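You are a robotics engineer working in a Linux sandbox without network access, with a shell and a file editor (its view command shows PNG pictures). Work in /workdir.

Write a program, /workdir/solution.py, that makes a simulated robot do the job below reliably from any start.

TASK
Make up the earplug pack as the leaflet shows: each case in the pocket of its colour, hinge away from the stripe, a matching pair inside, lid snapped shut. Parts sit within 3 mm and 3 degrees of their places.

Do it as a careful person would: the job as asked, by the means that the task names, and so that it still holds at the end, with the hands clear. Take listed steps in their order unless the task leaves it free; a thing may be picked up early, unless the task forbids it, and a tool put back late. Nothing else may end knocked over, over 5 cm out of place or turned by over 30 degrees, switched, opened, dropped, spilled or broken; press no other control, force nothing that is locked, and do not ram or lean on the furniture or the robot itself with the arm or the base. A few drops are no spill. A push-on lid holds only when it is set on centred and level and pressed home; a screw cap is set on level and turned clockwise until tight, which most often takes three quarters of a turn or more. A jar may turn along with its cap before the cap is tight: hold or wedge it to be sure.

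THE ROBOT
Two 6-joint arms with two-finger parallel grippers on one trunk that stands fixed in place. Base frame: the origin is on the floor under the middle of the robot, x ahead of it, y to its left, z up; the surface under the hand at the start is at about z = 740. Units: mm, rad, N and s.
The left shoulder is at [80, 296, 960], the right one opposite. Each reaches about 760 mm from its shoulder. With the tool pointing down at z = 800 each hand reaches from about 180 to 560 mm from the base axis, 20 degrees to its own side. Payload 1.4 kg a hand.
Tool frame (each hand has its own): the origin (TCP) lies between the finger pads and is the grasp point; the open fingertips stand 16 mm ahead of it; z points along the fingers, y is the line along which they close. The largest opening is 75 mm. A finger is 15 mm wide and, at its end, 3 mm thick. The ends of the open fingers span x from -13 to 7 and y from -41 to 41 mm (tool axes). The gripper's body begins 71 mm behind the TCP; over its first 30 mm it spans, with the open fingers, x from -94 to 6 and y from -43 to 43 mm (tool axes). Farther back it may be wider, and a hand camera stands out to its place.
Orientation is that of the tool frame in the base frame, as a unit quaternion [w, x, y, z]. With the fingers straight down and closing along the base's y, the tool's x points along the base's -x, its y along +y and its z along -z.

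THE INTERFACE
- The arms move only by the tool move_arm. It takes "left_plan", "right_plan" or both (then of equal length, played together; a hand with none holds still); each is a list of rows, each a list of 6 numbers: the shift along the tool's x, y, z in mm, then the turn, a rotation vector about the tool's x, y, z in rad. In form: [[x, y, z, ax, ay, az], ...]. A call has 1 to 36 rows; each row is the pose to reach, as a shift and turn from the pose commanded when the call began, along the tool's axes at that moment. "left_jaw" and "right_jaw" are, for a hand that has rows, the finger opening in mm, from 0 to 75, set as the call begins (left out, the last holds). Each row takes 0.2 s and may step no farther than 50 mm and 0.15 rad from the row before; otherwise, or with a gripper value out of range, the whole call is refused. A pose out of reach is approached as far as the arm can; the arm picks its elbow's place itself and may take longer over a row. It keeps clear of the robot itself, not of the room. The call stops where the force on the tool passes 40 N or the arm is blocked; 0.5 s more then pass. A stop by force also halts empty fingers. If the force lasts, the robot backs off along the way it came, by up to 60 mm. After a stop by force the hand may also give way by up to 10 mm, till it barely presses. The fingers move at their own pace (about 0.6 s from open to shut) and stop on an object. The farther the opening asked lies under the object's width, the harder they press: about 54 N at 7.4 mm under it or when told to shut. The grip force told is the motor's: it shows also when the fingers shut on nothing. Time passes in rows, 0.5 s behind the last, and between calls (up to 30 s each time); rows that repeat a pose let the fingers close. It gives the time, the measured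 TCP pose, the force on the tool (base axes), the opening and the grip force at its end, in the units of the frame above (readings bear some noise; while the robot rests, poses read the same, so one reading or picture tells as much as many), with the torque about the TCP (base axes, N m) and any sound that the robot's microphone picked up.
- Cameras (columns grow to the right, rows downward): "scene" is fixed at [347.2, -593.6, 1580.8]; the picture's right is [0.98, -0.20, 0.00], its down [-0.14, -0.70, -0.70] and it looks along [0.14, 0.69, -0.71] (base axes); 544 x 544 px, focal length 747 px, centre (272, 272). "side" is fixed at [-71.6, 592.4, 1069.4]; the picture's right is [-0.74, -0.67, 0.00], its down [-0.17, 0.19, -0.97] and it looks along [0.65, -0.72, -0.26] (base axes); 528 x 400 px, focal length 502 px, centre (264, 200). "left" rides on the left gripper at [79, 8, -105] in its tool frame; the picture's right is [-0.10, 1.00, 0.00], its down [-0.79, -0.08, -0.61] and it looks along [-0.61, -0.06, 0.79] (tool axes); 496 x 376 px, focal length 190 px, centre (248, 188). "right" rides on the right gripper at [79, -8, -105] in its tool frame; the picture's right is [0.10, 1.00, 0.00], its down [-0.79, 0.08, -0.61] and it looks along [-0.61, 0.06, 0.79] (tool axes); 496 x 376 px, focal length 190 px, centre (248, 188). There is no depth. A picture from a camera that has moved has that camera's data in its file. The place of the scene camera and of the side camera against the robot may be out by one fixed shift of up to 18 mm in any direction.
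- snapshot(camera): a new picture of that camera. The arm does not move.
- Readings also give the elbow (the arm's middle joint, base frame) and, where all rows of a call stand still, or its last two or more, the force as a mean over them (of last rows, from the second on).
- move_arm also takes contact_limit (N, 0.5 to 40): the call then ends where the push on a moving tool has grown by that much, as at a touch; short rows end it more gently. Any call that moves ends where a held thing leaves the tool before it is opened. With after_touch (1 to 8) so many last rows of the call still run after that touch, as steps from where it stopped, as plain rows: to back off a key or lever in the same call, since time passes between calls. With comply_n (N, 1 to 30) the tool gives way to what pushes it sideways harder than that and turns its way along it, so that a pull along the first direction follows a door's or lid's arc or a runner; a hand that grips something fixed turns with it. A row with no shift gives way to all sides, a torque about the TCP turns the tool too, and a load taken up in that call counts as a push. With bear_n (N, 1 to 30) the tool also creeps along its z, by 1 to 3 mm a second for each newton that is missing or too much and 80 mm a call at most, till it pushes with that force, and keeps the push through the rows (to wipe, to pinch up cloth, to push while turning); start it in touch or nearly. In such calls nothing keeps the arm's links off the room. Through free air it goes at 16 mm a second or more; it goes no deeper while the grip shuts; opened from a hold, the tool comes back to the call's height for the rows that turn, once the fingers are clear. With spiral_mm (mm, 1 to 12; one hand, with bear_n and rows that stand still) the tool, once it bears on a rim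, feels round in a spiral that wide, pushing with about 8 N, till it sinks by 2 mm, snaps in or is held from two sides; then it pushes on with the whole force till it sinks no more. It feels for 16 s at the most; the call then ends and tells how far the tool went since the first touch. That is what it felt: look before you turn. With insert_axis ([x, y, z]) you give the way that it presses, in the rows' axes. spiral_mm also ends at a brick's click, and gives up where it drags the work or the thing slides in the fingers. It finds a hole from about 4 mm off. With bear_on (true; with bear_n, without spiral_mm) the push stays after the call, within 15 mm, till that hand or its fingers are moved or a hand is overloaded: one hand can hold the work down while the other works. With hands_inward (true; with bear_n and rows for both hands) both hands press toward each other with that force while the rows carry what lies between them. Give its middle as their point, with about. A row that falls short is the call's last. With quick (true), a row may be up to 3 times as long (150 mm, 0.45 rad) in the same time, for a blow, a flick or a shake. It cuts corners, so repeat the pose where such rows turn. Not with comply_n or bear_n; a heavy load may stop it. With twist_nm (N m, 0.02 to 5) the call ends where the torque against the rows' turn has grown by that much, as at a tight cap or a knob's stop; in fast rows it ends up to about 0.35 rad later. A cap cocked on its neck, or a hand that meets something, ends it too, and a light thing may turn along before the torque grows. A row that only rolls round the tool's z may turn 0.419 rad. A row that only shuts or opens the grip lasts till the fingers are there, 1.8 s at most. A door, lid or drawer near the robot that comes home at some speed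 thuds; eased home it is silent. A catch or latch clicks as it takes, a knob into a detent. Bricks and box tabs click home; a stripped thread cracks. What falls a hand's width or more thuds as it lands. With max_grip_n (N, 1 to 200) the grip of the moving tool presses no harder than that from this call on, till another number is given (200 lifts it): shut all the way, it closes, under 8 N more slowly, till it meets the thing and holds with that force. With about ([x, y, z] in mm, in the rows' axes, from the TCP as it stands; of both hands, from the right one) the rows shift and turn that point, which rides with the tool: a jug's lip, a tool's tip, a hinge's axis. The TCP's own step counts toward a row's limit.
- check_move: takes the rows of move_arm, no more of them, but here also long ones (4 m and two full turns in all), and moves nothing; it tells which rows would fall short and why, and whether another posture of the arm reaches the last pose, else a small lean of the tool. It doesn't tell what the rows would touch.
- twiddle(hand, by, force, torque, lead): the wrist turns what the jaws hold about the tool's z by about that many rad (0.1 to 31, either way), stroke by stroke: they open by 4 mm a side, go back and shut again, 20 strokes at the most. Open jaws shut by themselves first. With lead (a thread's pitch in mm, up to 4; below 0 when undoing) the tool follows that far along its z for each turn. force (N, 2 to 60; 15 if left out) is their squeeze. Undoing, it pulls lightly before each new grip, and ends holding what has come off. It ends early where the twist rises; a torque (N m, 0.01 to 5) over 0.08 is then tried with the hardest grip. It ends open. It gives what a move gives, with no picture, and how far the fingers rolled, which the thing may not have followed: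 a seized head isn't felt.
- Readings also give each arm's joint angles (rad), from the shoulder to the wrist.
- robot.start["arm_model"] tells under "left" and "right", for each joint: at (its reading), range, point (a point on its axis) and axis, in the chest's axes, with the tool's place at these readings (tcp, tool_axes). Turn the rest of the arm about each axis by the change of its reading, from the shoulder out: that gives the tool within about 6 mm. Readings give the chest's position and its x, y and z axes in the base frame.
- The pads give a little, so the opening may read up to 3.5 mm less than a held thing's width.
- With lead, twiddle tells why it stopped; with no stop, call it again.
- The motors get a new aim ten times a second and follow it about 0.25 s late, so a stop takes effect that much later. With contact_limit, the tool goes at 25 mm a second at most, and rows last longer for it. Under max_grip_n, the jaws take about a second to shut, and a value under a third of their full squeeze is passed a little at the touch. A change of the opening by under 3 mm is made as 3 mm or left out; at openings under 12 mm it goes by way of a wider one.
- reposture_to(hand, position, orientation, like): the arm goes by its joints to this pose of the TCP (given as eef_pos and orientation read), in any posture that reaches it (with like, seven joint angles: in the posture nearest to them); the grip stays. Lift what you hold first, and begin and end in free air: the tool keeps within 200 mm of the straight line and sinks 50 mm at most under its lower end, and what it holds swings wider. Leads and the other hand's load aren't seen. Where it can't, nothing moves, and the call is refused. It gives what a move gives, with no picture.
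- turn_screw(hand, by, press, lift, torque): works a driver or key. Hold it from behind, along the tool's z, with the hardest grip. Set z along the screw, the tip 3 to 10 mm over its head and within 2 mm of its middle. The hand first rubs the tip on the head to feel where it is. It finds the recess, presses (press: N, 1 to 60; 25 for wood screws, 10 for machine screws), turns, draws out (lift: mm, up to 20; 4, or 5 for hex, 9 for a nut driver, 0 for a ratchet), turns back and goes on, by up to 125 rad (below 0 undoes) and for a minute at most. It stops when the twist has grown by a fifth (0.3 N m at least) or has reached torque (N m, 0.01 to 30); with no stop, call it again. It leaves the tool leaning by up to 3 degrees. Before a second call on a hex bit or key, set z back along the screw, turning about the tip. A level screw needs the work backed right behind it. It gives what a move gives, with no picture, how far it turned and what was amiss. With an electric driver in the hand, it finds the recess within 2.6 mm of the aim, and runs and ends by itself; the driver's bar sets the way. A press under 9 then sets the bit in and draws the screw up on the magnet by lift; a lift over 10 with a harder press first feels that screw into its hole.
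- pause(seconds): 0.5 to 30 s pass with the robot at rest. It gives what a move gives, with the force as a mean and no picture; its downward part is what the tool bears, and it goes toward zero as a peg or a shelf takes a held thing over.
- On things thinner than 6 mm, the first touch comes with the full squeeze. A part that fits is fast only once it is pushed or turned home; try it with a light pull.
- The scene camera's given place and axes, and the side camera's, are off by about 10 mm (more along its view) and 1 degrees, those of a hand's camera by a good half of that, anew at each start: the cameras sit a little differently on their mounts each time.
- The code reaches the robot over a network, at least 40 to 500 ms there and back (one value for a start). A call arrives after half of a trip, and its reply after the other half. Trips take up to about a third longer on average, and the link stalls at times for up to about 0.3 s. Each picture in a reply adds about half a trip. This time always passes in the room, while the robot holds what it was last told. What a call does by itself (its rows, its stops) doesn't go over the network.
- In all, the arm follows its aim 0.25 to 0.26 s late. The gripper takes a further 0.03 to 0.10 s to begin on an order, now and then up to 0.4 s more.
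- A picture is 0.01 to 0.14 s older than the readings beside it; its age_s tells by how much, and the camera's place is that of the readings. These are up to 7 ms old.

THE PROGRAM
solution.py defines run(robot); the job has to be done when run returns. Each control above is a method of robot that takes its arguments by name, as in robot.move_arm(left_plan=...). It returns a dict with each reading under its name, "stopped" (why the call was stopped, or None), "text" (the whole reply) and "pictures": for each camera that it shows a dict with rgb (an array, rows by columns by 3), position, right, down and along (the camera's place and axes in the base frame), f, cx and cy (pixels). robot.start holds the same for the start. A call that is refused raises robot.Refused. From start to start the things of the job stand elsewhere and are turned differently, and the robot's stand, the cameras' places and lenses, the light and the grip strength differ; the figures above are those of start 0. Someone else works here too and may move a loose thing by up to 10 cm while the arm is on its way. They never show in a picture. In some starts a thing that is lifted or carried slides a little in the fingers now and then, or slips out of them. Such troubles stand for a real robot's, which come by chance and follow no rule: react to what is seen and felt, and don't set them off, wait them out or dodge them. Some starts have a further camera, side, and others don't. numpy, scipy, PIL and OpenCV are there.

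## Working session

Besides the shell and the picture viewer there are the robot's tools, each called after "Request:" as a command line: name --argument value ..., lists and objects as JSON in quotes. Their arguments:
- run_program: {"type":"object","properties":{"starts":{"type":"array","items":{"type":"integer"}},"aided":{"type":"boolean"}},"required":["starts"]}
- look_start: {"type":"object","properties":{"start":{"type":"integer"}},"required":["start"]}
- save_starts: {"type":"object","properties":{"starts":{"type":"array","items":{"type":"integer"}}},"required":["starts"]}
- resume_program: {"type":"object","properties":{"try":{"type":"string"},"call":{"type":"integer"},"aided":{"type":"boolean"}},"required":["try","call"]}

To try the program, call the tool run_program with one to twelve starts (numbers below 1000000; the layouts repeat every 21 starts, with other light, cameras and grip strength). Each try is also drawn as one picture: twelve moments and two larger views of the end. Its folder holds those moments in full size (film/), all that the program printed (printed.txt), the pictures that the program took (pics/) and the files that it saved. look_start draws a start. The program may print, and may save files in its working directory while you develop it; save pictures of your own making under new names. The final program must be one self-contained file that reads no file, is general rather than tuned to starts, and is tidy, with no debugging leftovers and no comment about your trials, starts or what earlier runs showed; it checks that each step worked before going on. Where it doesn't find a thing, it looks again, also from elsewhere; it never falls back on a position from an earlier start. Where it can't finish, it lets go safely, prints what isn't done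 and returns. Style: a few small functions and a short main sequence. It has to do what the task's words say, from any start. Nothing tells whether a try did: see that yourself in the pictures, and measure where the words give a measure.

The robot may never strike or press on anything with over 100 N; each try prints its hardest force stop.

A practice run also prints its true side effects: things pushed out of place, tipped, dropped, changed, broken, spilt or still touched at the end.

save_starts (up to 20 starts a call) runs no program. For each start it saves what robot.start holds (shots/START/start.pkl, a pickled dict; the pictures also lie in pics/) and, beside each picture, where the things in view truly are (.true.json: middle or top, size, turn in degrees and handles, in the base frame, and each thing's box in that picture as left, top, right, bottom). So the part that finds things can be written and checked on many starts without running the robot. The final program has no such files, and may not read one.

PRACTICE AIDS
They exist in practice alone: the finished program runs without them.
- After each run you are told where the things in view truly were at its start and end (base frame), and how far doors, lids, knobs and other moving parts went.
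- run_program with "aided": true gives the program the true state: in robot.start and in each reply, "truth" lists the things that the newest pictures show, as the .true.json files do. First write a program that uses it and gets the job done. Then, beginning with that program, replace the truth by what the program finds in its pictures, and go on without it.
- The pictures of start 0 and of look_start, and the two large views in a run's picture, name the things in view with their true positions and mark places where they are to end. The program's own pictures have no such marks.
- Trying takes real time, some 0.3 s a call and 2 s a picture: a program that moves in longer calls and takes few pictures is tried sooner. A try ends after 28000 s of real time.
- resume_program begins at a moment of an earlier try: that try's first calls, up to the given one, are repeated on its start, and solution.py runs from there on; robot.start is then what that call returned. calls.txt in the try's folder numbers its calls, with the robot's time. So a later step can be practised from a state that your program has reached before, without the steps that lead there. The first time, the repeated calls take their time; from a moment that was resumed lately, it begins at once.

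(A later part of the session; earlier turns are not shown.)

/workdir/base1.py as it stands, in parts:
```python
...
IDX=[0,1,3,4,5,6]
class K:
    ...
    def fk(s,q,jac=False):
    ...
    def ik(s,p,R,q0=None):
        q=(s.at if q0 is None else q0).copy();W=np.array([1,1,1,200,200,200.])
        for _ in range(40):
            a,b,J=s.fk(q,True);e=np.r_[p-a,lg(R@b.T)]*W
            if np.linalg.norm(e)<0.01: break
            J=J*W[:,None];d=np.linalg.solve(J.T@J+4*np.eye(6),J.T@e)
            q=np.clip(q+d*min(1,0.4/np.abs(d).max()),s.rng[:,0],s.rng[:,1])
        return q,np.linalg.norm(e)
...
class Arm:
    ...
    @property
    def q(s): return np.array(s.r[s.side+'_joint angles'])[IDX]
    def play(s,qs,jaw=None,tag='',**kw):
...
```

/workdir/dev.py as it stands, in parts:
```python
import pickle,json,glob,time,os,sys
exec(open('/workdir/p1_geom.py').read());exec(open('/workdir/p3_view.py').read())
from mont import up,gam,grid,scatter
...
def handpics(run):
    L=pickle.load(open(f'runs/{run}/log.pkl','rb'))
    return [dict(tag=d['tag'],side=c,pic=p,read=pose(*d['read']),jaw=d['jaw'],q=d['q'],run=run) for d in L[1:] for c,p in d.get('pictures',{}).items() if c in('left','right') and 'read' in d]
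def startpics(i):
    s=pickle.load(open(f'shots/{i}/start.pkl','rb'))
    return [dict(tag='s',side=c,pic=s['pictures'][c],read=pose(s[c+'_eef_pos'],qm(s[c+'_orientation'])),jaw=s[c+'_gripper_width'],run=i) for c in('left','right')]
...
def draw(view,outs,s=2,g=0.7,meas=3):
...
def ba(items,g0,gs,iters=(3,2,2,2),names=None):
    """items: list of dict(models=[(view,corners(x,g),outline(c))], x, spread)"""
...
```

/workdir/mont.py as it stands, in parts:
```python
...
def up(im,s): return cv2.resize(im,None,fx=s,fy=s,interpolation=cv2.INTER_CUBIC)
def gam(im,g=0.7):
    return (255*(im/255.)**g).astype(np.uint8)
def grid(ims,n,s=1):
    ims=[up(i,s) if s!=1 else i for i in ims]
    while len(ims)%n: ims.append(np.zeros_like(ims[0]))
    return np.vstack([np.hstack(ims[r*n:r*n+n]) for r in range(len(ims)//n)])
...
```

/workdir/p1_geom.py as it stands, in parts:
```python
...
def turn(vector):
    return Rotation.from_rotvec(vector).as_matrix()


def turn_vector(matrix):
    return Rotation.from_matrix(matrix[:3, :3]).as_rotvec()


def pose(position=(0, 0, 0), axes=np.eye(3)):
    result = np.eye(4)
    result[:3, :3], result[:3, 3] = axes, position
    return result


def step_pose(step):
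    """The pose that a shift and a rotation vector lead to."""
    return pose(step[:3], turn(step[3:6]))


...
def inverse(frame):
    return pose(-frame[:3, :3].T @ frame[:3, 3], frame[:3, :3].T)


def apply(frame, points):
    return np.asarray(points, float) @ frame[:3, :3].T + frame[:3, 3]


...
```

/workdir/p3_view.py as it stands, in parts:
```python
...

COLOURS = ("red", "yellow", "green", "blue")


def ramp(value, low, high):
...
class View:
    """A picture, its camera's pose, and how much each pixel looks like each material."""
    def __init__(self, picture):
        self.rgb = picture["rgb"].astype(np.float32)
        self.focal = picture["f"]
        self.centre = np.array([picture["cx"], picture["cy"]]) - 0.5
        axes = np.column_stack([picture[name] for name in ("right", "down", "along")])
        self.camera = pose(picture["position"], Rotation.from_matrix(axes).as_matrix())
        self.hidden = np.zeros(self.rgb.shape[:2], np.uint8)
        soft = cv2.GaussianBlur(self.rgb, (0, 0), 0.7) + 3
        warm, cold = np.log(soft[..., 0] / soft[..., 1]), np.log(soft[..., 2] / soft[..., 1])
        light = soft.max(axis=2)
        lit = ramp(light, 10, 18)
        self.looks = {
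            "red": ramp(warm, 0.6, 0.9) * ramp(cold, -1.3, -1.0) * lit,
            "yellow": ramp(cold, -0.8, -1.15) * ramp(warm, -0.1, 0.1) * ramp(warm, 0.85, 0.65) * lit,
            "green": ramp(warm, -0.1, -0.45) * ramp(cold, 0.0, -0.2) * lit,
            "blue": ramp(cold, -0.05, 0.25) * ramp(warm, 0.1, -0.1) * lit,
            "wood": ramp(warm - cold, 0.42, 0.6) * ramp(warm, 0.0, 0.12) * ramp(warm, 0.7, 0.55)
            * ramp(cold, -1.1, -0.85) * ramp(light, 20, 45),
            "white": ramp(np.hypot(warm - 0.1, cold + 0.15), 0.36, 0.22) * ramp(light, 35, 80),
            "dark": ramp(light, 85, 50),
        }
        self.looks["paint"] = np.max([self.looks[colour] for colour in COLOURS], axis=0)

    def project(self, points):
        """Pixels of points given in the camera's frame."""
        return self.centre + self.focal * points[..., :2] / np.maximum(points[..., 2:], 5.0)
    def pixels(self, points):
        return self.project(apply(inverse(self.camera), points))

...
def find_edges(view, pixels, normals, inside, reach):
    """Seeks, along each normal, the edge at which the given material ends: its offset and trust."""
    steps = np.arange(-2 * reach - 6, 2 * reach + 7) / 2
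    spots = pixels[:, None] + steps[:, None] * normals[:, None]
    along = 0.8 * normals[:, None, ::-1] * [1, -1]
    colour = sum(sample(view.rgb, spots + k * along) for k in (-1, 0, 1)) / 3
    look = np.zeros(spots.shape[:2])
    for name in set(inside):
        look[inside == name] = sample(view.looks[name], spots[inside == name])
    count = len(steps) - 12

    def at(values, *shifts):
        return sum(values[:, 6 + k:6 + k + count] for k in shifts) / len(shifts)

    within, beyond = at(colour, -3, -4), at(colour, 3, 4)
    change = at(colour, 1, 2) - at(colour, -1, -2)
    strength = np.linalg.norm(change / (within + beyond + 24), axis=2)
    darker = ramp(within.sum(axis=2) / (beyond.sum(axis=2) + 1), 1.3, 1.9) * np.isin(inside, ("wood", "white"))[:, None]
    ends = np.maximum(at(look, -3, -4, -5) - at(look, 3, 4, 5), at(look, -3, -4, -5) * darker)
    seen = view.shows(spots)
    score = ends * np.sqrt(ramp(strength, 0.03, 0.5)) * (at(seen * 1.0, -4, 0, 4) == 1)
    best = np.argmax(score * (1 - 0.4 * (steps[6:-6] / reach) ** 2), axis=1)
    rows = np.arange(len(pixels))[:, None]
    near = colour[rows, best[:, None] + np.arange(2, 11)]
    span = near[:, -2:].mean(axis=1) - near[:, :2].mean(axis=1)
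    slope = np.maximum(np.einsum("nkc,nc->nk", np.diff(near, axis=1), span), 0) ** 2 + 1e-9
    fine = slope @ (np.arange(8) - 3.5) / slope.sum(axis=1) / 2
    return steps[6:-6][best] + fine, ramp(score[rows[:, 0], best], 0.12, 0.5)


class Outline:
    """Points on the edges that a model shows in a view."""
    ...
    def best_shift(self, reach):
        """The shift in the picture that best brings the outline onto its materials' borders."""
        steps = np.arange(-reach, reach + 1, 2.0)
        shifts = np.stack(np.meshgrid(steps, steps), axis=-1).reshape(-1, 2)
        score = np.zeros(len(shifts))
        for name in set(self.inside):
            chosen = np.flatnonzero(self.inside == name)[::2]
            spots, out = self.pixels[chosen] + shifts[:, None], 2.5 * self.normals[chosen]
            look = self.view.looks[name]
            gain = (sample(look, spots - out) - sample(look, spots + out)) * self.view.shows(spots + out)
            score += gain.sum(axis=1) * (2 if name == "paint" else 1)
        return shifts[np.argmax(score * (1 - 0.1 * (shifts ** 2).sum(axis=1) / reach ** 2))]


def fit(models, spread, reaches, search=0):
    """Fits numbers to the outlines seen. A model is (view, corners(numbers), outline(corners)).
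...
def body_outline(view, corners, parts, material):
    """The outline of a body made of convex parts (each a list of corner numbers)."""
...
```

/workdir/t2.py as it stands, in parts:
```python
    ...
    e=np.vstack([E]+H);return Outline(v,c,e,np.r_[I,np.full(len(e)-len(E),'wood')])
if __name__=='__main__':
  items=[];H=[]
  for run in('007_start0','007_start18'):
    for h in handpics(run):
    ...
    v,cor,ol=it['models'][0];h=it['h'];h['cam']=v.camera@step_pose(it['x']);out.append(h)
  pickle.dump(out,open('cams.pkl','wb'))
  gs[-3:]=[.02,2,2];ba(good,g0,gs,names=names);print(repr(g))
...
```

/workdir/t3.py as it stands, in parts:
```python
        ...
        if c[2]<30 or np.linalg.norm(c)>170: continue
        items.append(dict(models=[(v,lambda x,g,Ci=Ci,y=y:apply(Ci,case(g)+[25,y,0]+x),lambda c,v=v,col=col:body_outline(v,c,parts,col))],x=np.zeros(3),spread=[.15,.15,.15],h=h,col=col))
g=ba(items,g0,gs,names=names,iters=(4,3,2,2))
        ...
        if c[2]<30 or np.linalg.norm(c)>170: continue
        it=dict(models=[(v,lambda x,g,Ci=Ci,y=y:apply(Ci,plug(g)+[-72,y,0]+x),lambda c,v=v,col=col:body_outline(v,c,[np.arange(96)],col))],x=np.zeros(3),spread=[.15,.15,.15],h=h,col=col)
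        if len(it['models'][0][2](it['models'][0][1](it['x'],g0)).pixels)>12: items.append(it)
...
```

```bash
cd /workdir && cat > v1.py <<'EOF'
from dev import *
H=handpics('007_start0')
print([(i,h['tag'],h['side'],np.round(h['read'][:3,3]).tolist(),round(h['jaw'])) for i,h in enumerate(H)])
sel=[H[i] for i in (1,4,9,14,17,21)]
cv2.imwrite('v/a.png',grid([gam(h['pic']['rgb'][:,:,::-1]) for h in sel],3))
EOF
python v1.py
```

```text
[(0, 't0', 'left', [519.0, 161.0, 860.0], 75), (1, 't1', 'left', [548.0, 131.0, 814.0], 75), (2, 't2', 'left', [582.0, 139.0, 808.0], 75), (3, 't3', 'left', [607.0, 160.0, 822.0], 75), (4, 't4', 'left', [560.0, 59.0, 830.0], 75), (5, 'c0', 'left', [596.0, 244.0, 828.0], 75), (6, 'c1', 'left', [570.0, 243.0, 826.0], 75), (7, 'c2', 'left', [561.0, 302.0, 829.0], 75), (8, 'c3', 'left', [527.0, 245.0, 810.0], 75), (9, 'p0', 'left', [497.0, 190.0, 801.0], 75), (10, 'p1', 'left', [488.0, 236.0, 805.0], 75), (11, 'p2', 'left', [447.0, 237.0, 813.0], 75), (12, 's0', 'left', [540.0, 279.0, 836.0], 75), (13, 's1', 'left', [546.0, 329.0, 826.0], 75), (14, 's2', 'left', [550.0, 288.0, 831.0], 75), (15, 's3', 'left', [540.0, 199.0, 827.0], 75), (16, 's4', 'left', [449.0, 279.0, 811.0], 75), (17, 's5', 'left', [437.0, 249.0, 802.0], 75), (18, 's6', 'left', [531.0, 191.0, 832.0], 75), (19, 's7', 'left', [549.0, 214.0, 830.0], 75), (20, 's8', 'left', [548.0, 118.0, 817.0], 75), (21, 's9', 'left', [540.0, 61.0, 815.0], 75), (22, 's10', 'left', [436.0, 141.0, 811.0], 75), (23, 'l0', 'left', [659.0, 120.0, 999.0], 75), (24, 'l1', 'left', [690.0, 119.0, 1042.0], 75), (25, 'j55', 'left', [482.0, 119.0, 861.0], 55), (26, 'j40', 'left', [478.0, 119.0, 860.0], 40), (27, 'j25', 'left', [481.0, 119.0, 859.0], 25), (28, 'j12', 'left', [478.0, 120.0, 860.0], 12), (29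, 'j0', 'left', [481.0, 120.0, 859.0], 0), (30, 'r0', 'right', [520.0, -100.0, 850.0], 75), (31, 'r1', 'right', [558.0, -85.0, 822.0], 75), (32, 'r2', 'right', [559.0, -18.0, 816.0], 75), (33, 'r3', 'right', [476.0, -82.0, 800.0], 75), (34, 'j55', 'right', [478.0, -101.0, 859.0], 55), (35, 'j40', 'right', [481.0, -100.0, 859.0], 40), (36, 'j25', 'right', [479.0, -100.0, 859.0], 25), (37, 'j12', 'right', [480.0, -100.0, 860.0], 12), (38, 'j0', 'right', [478.0, -100.0, 859.0], 0)]
```

View /workdir/v/a.png

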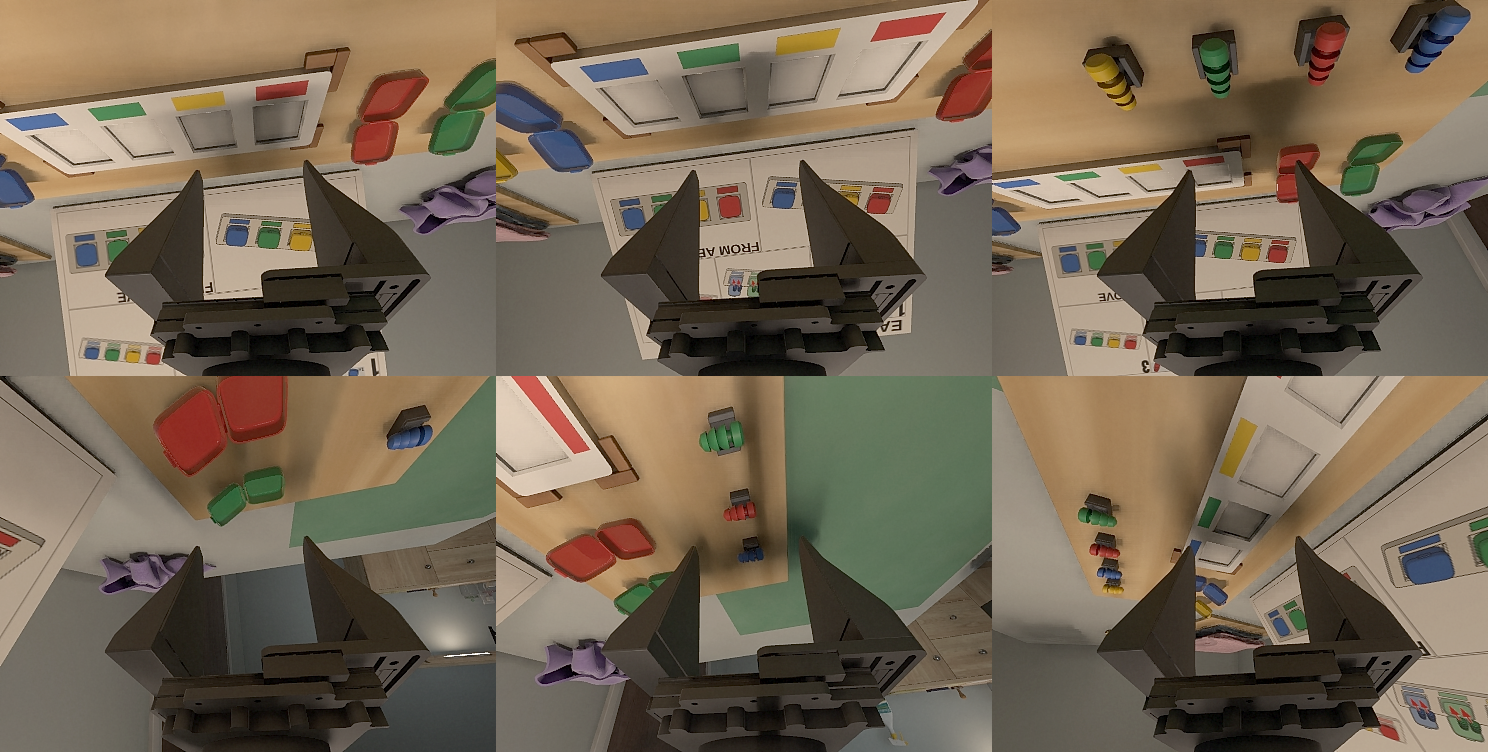

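```bash
cd /workdir && cat > v1.py <<'EOF'
from dev import *
H=handpics('007_start0')
sel=[H[i] for i in (0,26,28,29)]
cv2.imwrite('v/a.png',grid([up(gam(h['pic']['rgb'][140:300,140:390,::-1],0.55),3) for h in sel],2))
s=pickle.load(open('shots/0/start.pkl','rb'))
for k,v in s['arm_model']['left'].items(): print(k,np.round(v,2).tolist() if not isinstance(v,str) else v)
print([round(h['jaw'],2) for h in H])
EOF
python v1.py
```

```text
at [0.21, 0.13, 0.0, 1.75, 1.26, 1.58, 0.2]
range [[-2.58, 3.02], [-1.54, 2.06], [0.0, 0.0], [0.03, 3.05], [-1.54, 1.54], [0.03, 3.11], [-2.06, 2.06]]
point [[60.0, 300.0, -40.9], [79.6, 295.9, 0.0], [79.6, 295.9, 0.0], [112.7, 288.9, 261.8], [358.9, 237.1, 244.4], [397.9, 228.9, 170.5], [359.4, 237.4, 135.1]]
axis [[0.0, 0.0, -1.0], [0.21, 0.98, 0.0], [0.0, 0.0, 0.0], [0.21, 0.98, 0.0], [0.21, 0.98, 0.0], [0.98, -0.21, 0.0], [-0.01, -0.01, 1.0]]Traceback (most recent call last):
  File "/workdir/v1.py", line 6, in <module>
    for k,v in s['arm_model']['left'].items(): print(k,np.round(v,2).tolist() if not isinstance(v,str) else v)
                                                       ~~~~~~~~^^^^^
    return _wrapfunc(a, 'round', decimals=decimals, out=out)
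    return _wrapit(obj, method, *args, **kwds)
    result = getattr(arr, method)(*args, **kwds)
numpy._core._exceptions._UFuncOutputCastingError: Cannot cast ufunc 'multiply' output from dtype('float64') to dtype('bool') with casting rule 'same_kind'
```

View /workdir/v/a.png

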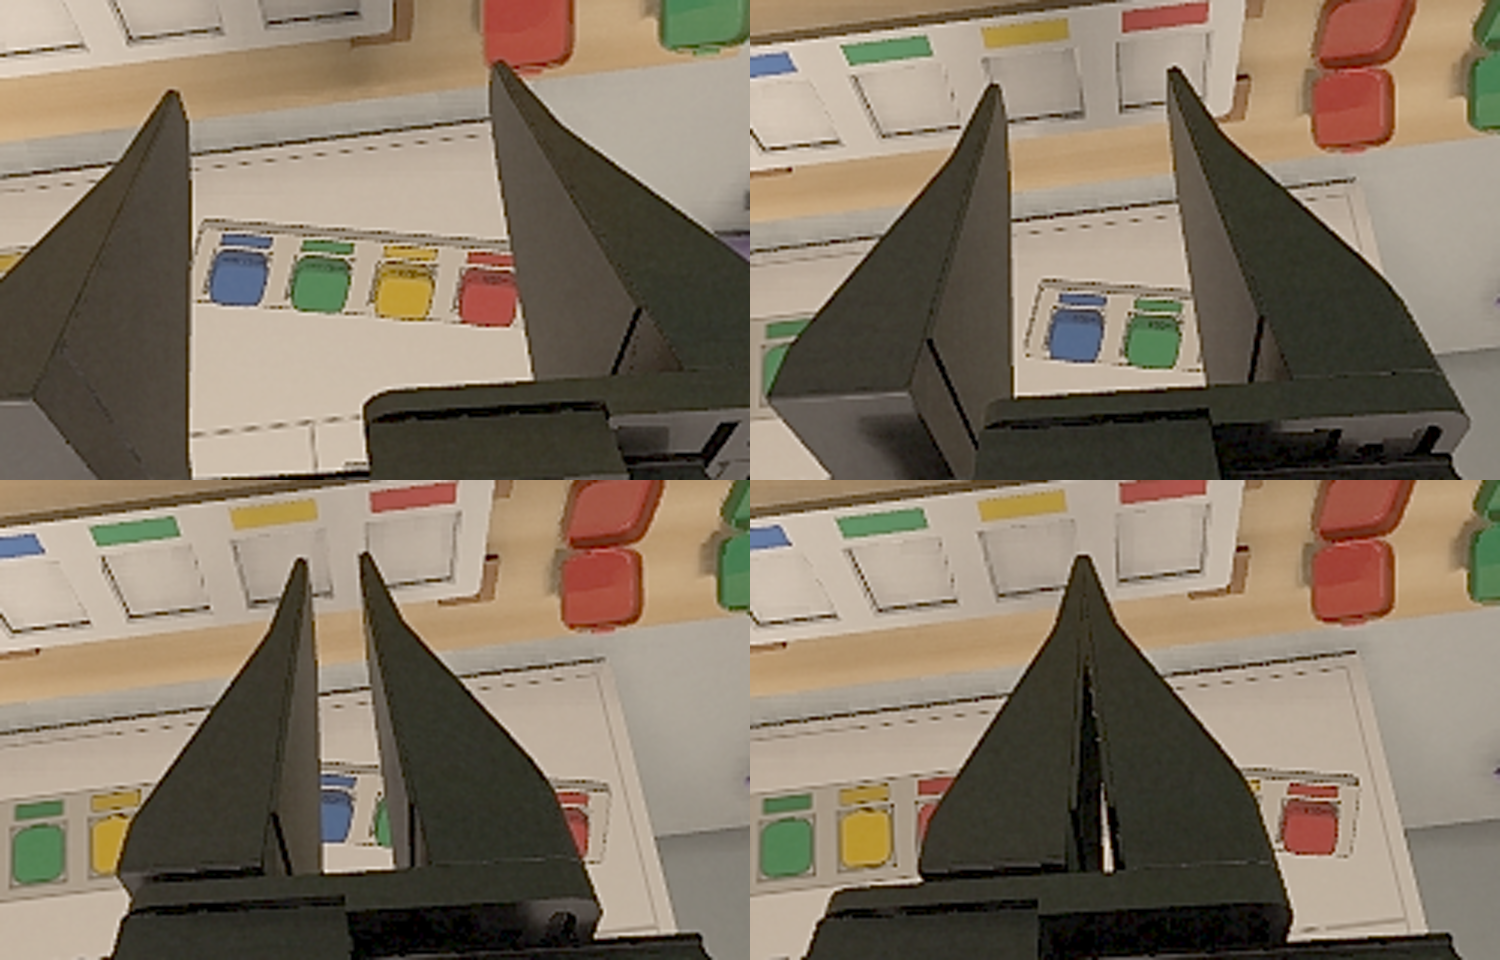

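```bash
cd /workdir && cat > t5.py <<'EOF'
from dev import *
ZO=np.array([16,13,6,-1,-5,-12,-22,-32.]);ZI=np.array([16,10,3,-5,-15,-28.])
names=[f't{z:g}' for z in ZO]+[f'x{z:g}' for z in ZI]+['gap','zt','xn']
g0=np.r_[[1.2,2.2,3.6,5,6.2,9,12,15],[-4,-7,-11,-17,-25,-36],0,16,6];gs=np.r_[np.full(8,2.),np.full(6,4.),.5,.001,.001]
def finger(g):
    t,x=g[:8],g[8:14]
    outer=np.c_[np.full(8,g[-1]),t,ZO+g[-2]-16][::-1]
    inner=np.c_[x,np.zeros(6),ZI+g[-2]-16]
    return np.vstack([outer,[[g[-1],0,g[-2]]],inner])+[0,g[14],0]
N=15
def fingers(g,jaw):
    f=finger(g)+[0,jaw/2,0]
    return np.vstack([f*[1,-1,1],f[::-1]])
i=np.arange(N-1);E=np.vstack([np.c_[i,i+1],np.c_[i,i+1]+N])
def outl(v,c): return Outline(v,c,E,np.full(len(E),'dark'))
def model(h,mount):
    v=View(h['pic'])
    return (v,lambda x,g:apply(inverse(mount@step_pose(x)),fingers(g,h['jaw'])),lambda c:outl(v,c))
def mount_of(h):
    return inverse(h['read'])@View(h['pic']).camera
if __name__=='__main__':
  items=[]
  groups=[[h] for i in range(0,40) for h in startpics(i)]
  for run in('007_start0','007_start18'):
    H=handpics(run)
    for s in('left','right'): groups.append([h for h in H if h['side']==s and (h['tag'] in('j55','j40','j25','j12','t0','r0'))])
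  sp=[4,4,4,.008,.008,.008]
  for G in groups:
    m=mount_of(G[0]);M=[model(h,m) for h in G]
    x,sh,cov=fit([(v,lambda x,c=c:c(x,g0),o) for v,c,o in M],sp,[8,6,4,3],search=14)
    for v,_,_ in M: v.looks={'dark':v.looks['dark']}
    items.append(dict(models=M,x=x,spread=sp,sh=sh,G=G,m=m))
  print(np.round([it['sh'] for it in items],2))
  good=[it for it in items if it['sh']>.3]
  g=ba(good,g0,gs,names=names,iters=(4,3,2,2,2))
  X=np.array([it['x'] for it in good]);print(len(good),X.mean(0)*[1,1,1,57,57,57],X.std(0)*[1,1,1,57,57,57]);print(repr(g))
  ims=[]
  for it in good[:6]+good[-3:]:
    v,cor,ol=it['models'][-1 if it is good[-1] else 0];ims.append(draw(v,[ol(cor(it['x'],g))],s=2,g=.55)[260:560,260:760])
  cv2.imwrite('v/a.png',grid(ims,3))
EOF
python t5.py
```

```text
[0.69 0.77 0.72 0.74 0.68 0.66 0.83 0.68 0.81 0.74 0.84 0.7  0.73 0.75 0.73 0.8  0.67 0.79 0.69 0.78 0.73 0.77 0.76 0.85 0.83 0.68 0.83 0.78 0.82 0.78 0.8  0.76 0.79 0.84 0.86 0.67 0.72 0.74 0.8
 0.65 0.82 0.82 0.78 0.79 0.84 0.74 0.67 0.75 0.74 0.69 0.67 0.74 0.76 0.81 0.78 0.88 0.76 0.77 0.83 0.81 0.8  0.8  0.81 0.77 0.81 0.77 0.76 0.81 0.77 0.72 0.8  0.76 0.66 0.79 0.66 0.77 0.73 0.72
 0.73 0.79 0.72 0.74 0.71 0.77]
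median |res| 0.11180124757229583 inl 0.9883860977288369 11624
t16=1.94(0.15) t13=2.78(0.09) t6=3.99(0.08) t-1=5.26(0.08) t-5=5.93(0.07) t-12=7.36(0.08) t-22=11.58(0.09) t-32=15.79(0.10) x16=-5.24(0.33) x10=-10.75(0.25) x3=-17.11(0.22) x-5=-22.45(0.19) x-15=-28.90(0.19) x-28=-37.55(0.23) gap=0.41(0.04) zt=16.00(0.00) xn=6.00(0.00)
84 [ 0.59 -0.69  1.28  0.06  0.04  0.03] [3.84 3.14 6.39 0.18 0.17 0.29]
array([  1.94,   2.78,   3.99,   5.26,   5.93,   7.36,  11.58,  15.79,  -5.24, -10.75, -17.11, -22.45, -28.9 , -37.55,   0.41,  16.  ,   6.  ])
```

View /workdir/v/a.png

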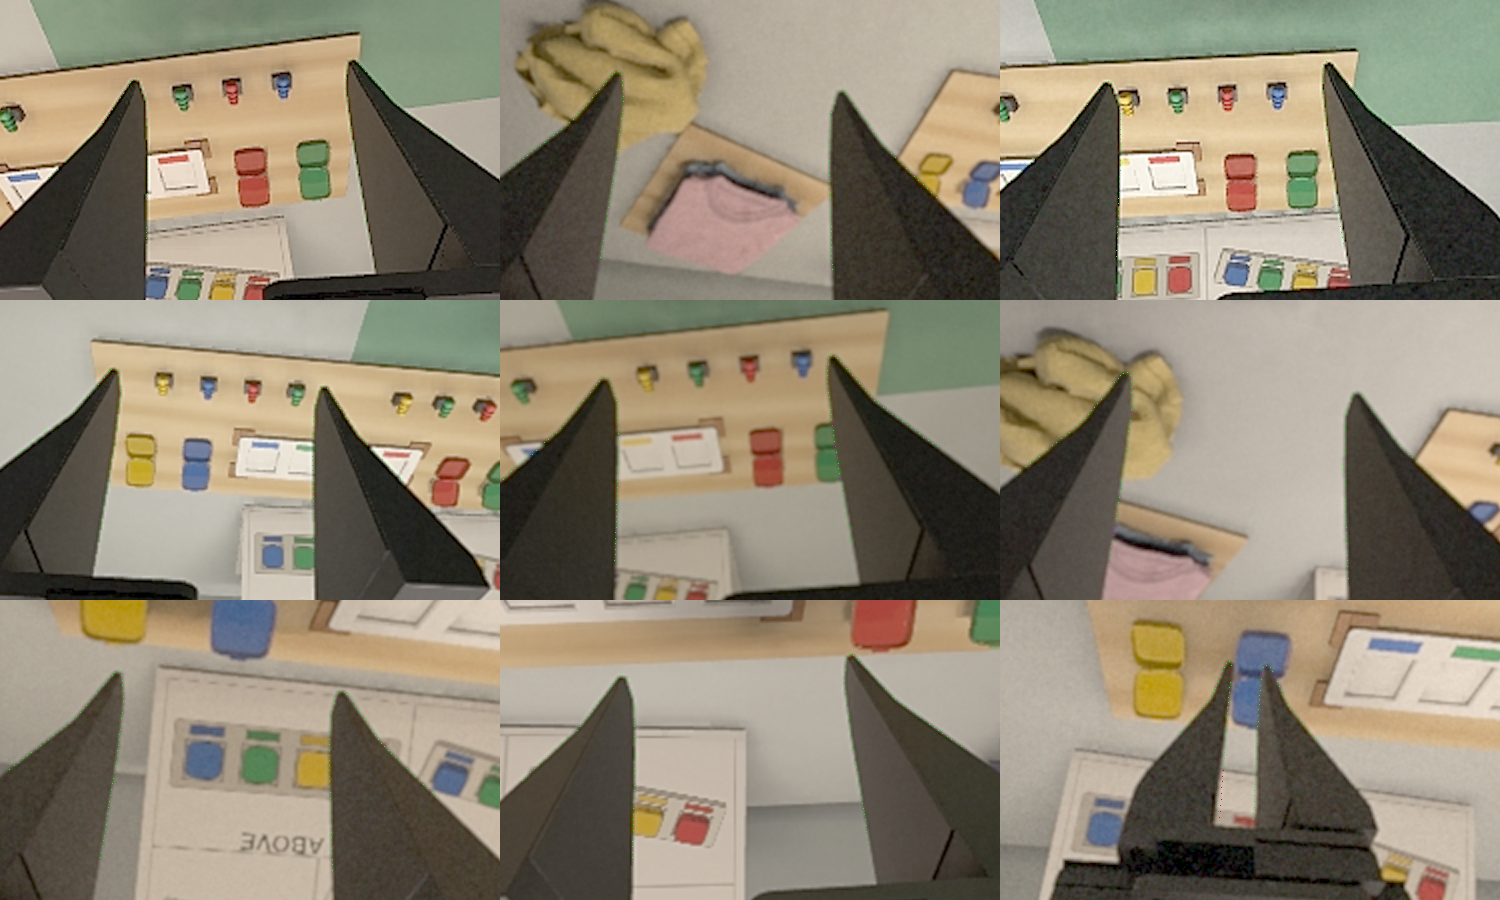

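```bash
cd /workdir && cat > t6.py <<'EOF'
from t5 import *
from base1 import K,IDX
from scipy.optimize import least_squares
g=np.array([1.94,2.78,3.99,5.26,5.93,7.36,11.58,15.79,-5.24,-10.75,-17.11,-22.45,-28.9,-37.55,0.41,16.,6.])
C=pickle.load(open('cams.pkl','rb'));sp=[4,4,6,.008,.008,.008]
for run in('007_start0','007_start18'):
    H=handpics(run);L=pickle.load(open(f'runs/{run}/log.pkl','rb'))
    for s in('left','right'):
        G=[h for h in H if h['side']==s and h['tag'] in('j55','j40','t0','r0')]
        m=mount_of(G[0]);M=[model(h,m) for h in G]
        x,sh,cov=fit([(v,lambda x,c=c:c(x,g),o) for v,c,o in M],sp,[8,6,4,3,2],search=14);mount=m@step_pose(x)
        tips=[]
        for h in [h for h in H if h['side']==s][::3]:
            v,c,o=model(h,m);x1,_,_=fit([(v,lambda x:c(x,g),o)],sp,[8,6,4,3,2],search=14);tips.append(apply(inverse(mount@inverse(m@step_pose(x1))),[0,0,10]))
        print(run,s,x[:3],'single-view tip sd',np.std(tips,0),np.mean(tips,0))
        if s=='right': continue
        k=K(L[0]['arm_model'][s]);D=[h for h in C if h['run']==run and h['side']==s]
        # last direction of each joint
        dirs={}
        last=np.zeros(6);qp=None
        for d in L[1:]:
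            if d.get('side')!=s: continue
            if 'qs' in d:
                q1=np.array(d[s+'_joint angles'])[IDX];dq=q1-d['q0'];last=np.where(abs(dq)>.01,np.sign(dq),last)
            elif 'q' in d: dirs[d['tag']]=last.copy()
        def torque(q):
            p,R,J=k.fk(q,True);a=p-R[:,2]*110
            Jv=J[:3]+np.cross(J[3:].T,a-p).T
            return Jv[2]/300
        def res(z,use):
            out=[]
            for h in D:
                q=k.ik(h['read'][:3,3],h['read'][:3,:3],h['q'])[0] if 'qq' not in h else h['qq'];h['qq']=q
                q=q+z[:6]*.01+('g' in use)*z[6:12]*.01*torque(q)+('b' in use)*z[12:18]*.01*dirs[h['tag']]
                T=pose(*k.fk(q));B=pose(np.array([510,80,751])+z[18:21],turn(z[21:24]*.01))
                t=B@h['cam']@inverse(mount)
                out.append(np.r_[t[:3,3]-T[:3,3],turn_vector(t[:3,:3]@T[:3,:3].T)*150])
            return np.array(out)
        for use in('','g','b','gb'):
            r=least_squares(lambda z:np.r_[res(z,use).ravel(),z[:18]/3,z[18:21]/5,z[21:]/1],np.zeros(24))
            e=res(r.x,use);print(repr(use),'rms mm',e[:,:3].std(0),'deg',e[:,3:].std(0)/150*57);print('   ',r.x)
EOF
python t6.py
```

```text
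007_start0 left [-2.61 -1.08  3.66] single-view tip sd [0.05 0.03 0.09] [ 0.05 -0.04  9.83]
'' rms mm [0.52 0.84 0.24] deg [0.14 0.18 0.11]
    [  0.36   1.81  -0.45   5.81   3.07   1.5    0.     0.     0.     0.    -0.     0.     0.     0.    -0.     0.     0.    -0.   -13.41   2.93  -3.75  -0.04   1.46   0.69]
'g' rms mm [0.37 0.78 0.26] deg [0.13 0.14 0.12]
    [  0.37   0.31  -0.83   6.08   3.17   1.49  -0.    -0.46  -0.98  -0.97   1.34  -0.01   0.     0.    -0.    -0.     0.    -0.   -14.02   3.24  -1.21   0.     1.34   0.69]
'b' rms mm [0.49 0.69 0.24] deg [0.16 0.17 0.11]
    [  0.35   1.89  -0.87   5.79   2.97   1.45   0.     0.    -0.    -0.    -0.    -0.    -0.13  -0.01  -0.    -0.03  -0.1   -0.02 -12.     2.5   -2.88  -0.2    1.16   0.64]
'gb' rms mm [0.34 0.65 0.24] deg [0.15 0.14 0.11]
    [  0.36   0.87  -1.21   5.93   3.1    1.43  -0.    -0.22  -0.97  -1.41   1.29  -0.01  -0.11  -0.02  -0.06  -0.03  -0.1   -0.02 -12.64   2.88  -1.04  -0.12   1.06   0.63]
007_start0 right [ 1.75 -2.85  8.61] single-view tip sd [0.18 0.04 0.23] [0.1  0.04 9.7 ]
007_start18 left [-0.27  0.08 10.7 ] single-view tip sd [0.07 0.02 0.08] [-0.01 -0.02  9.8 ]
'' rms mm [3.66 1.01 2.67] deg [0.24 0.41 0.23]
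    [ 0.83  2.01 -1.14 -2.87  3.26  7.5  -0.   -0.   -0.   -0.    0.    0.    0.   -0.    0.   -0.   -0.   -0.    6.2  -0.22 -8.31 -0.5   3.16 -0.41]
'g' rms mm [3.7  0.93 2.63] deg [0.24 0.4  0.23]
    [ 0.82 -0.18 -1.15 -2.73  3.33  7.49  0.   -0.71 -1.01  0.66  0.27 -0.01  0.    0.   -0.    0.   -0.    0.    5.18  0.23 -5.23 -0.48  2.99 -0.41]
'b' rms mm [3.54 0.89 2.61] deg [0.26 0.43 0.21]
    [ 0.89  2.15 -1.84 -2.74  3.09  7.59  0.    0.    0.    0.   -0.    0.   -0.2   0.03  0.2   0.32 -0.05  0.06  8.38 -1.41 -6.83 -0.8   2.73 -0.39]
'gb' rms mm [3.56 0.85 2.6 ] deg [0.27 0.43 0.2 ]
    [ 0.89  0.96 -1.67 -2.67  3.13  7.59  0.   -0.41 -0.35  0.42  0.22 -0.01 -0.19  0.03  0.19  0.31 -0.05  0.06  7.7  -1.12 -5.39 -0.77  2.68 -0.38]
007_start18 right [ -2.93   7.6  -11.87] single-view tip sd [0.61 0.15 1.36] [-0.49  0.13 10.93]
```

```bash
cd /workdir
cat > v1.py <<'EOF'
from dev import *
H=pickle.load(open('cams.pkl','rb'));ims=[]
for run in('007_start0','007_start18'):
  for tag,y in (('c3',165),('c1',235),('r1',-165),('r3',-235),('p2',156),('r3',-156)):
    h=[h for h in H if h['run']==run and h['tag']==tag]
    if not h: ims.append(np.zeros((400,250*1,3),np.uint8));continue
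    h=h[0];v=View(h['pic']);v.camera=h['cam'];c=v.pixels(np.array([38 if abs(y)!=156 else -72,y,12.])).round().astype(int);c=np.clip(c,[42,66],[450,300])
    ims.append(cv2.resize(gam(h['pic']['rgb'][c[1]-66:c[1]+66,c[0]-41:c[0]+41,::-1]),(250,400),interpolation=cv2.INTER_CUBIC))
cv2.imwrite('v/a.png',grid(ims,6))
EOF
python v1.py
```

```text
(no output)
```

View /workdir/v/a.png

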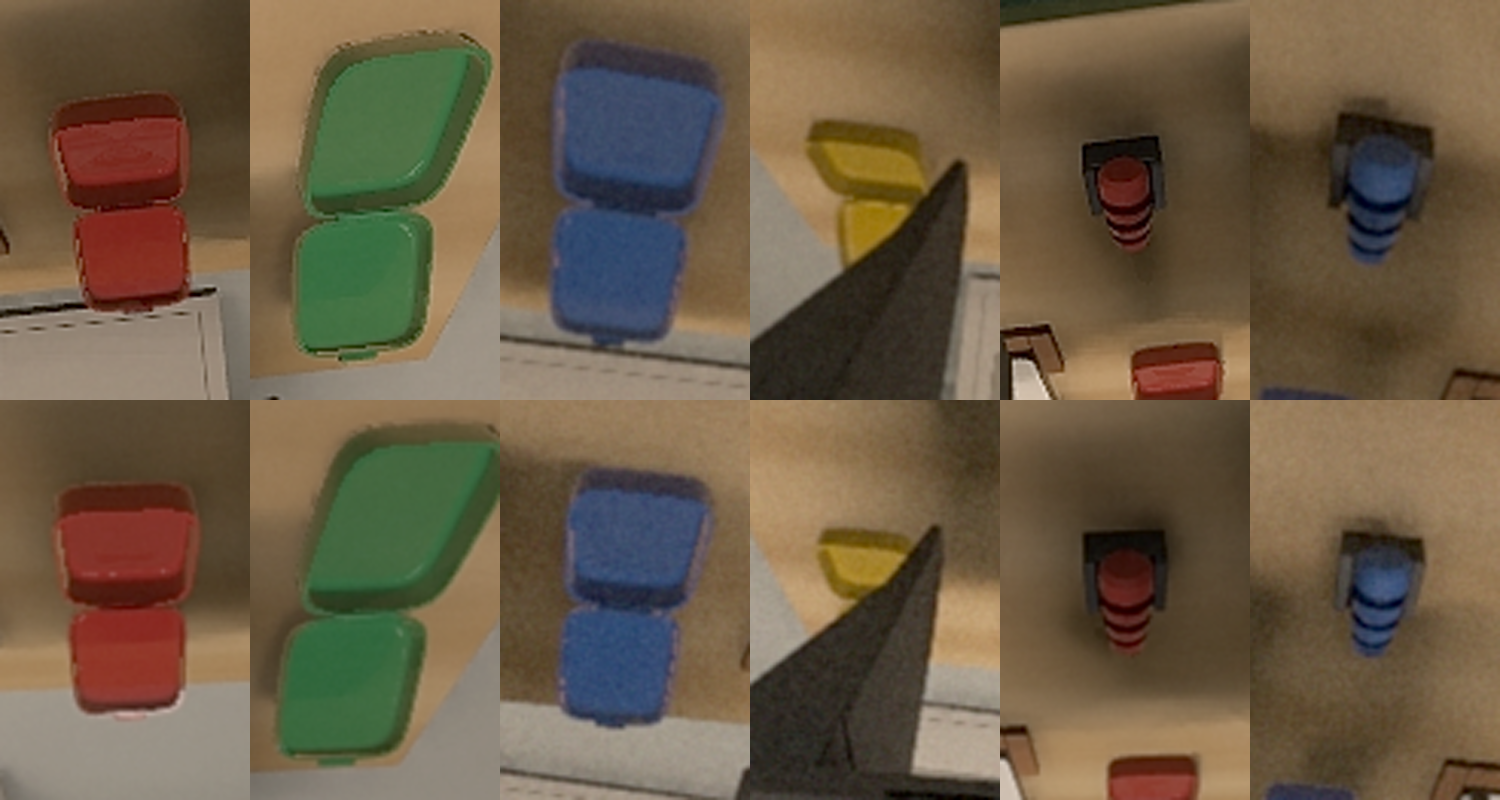

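```bash
cd /workdir && python - <<'EOF'
s=open('p3_view.py').read()
s=s.replace('''        self.looks["paint"] = np.max([self.looks[colour] for colour in COLOURS], axis=0)
''','''        self.looks["paint"] = np.max([self.looks[colour] for colour in COLOURS], axis=0)
        for colour, (by_warm, by_cold) in TINTS.items():
            self.looks[colour + " tint"] = by_warm * warm + by_cold * cold
''')
s=s.replace('''COLOURS = ("red", "yellow", "green", "blue")
''','''COLOURS = ("red", "yellow", "green", "blue")
TINTS = {"red": (3.0, 1.5), "yellow": (-1.5, -3.0), "green": (-3.5, -2.0), "blue": (-1.5, 2.5)}
''')
s=s.replace("ends = np.maximum(at(look, -3, -4, -5) - at(look, 3, 4, 5), at(look, -3, -4, -5) * darker)","ends = np.clip(at(look, -3, -4, -5) - at(look, 3, 4, 5) * (1 - darker), 0, 1)")
s=s.replace("look = self.view.looks[name]\n","look = self.view.looks[name.split()[0]]\n")
open('p3_view.py','w').write(s)
s=open('t3.py').read()
s=s.replace("body_outline(v,c,parts,col)","body_outline(v,c,parts,col+' tint')").replace("[np.arange(96)],col)","[np.arange(96)],col+' tint')")
open('t3.py','w').write(s)
EOF
python t3.py
```

```text
median |res| 0.41458958464250484 inl 0.8099290780141843 2820
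dx=0.06(0.07) hx=17.28(0.08) hy=17.22(0.06) r=7.00(0.22) h=10.31(0.09) rb=1.00(1.00) lh=5.72(0.19) lr=7.17(0.18) hz=10.20(1.00) hxx=17.90(0.04) ang=146.62(0.24) lhx=17.47(0.07) lhy=17.50(0.06) lb=1.33(0.41)
median |res| 0.3204873718798268 inl 0.865929841422393 2081
dz=14.48(0.06) x0=-12.14(0.07) r0=4.35(0.14) x1=-10.50(0.01) r1=5.91(0.05) x2=-3.50(0.01) r2=5.62(0.06) x3=2.06(0.82) r3=5.31(0.11) x4=9.17(0.22) r4=4.30(0.08) x5=10.94(0.11) r5=2.88(0.16) tilt=-0.41(0.34)
```

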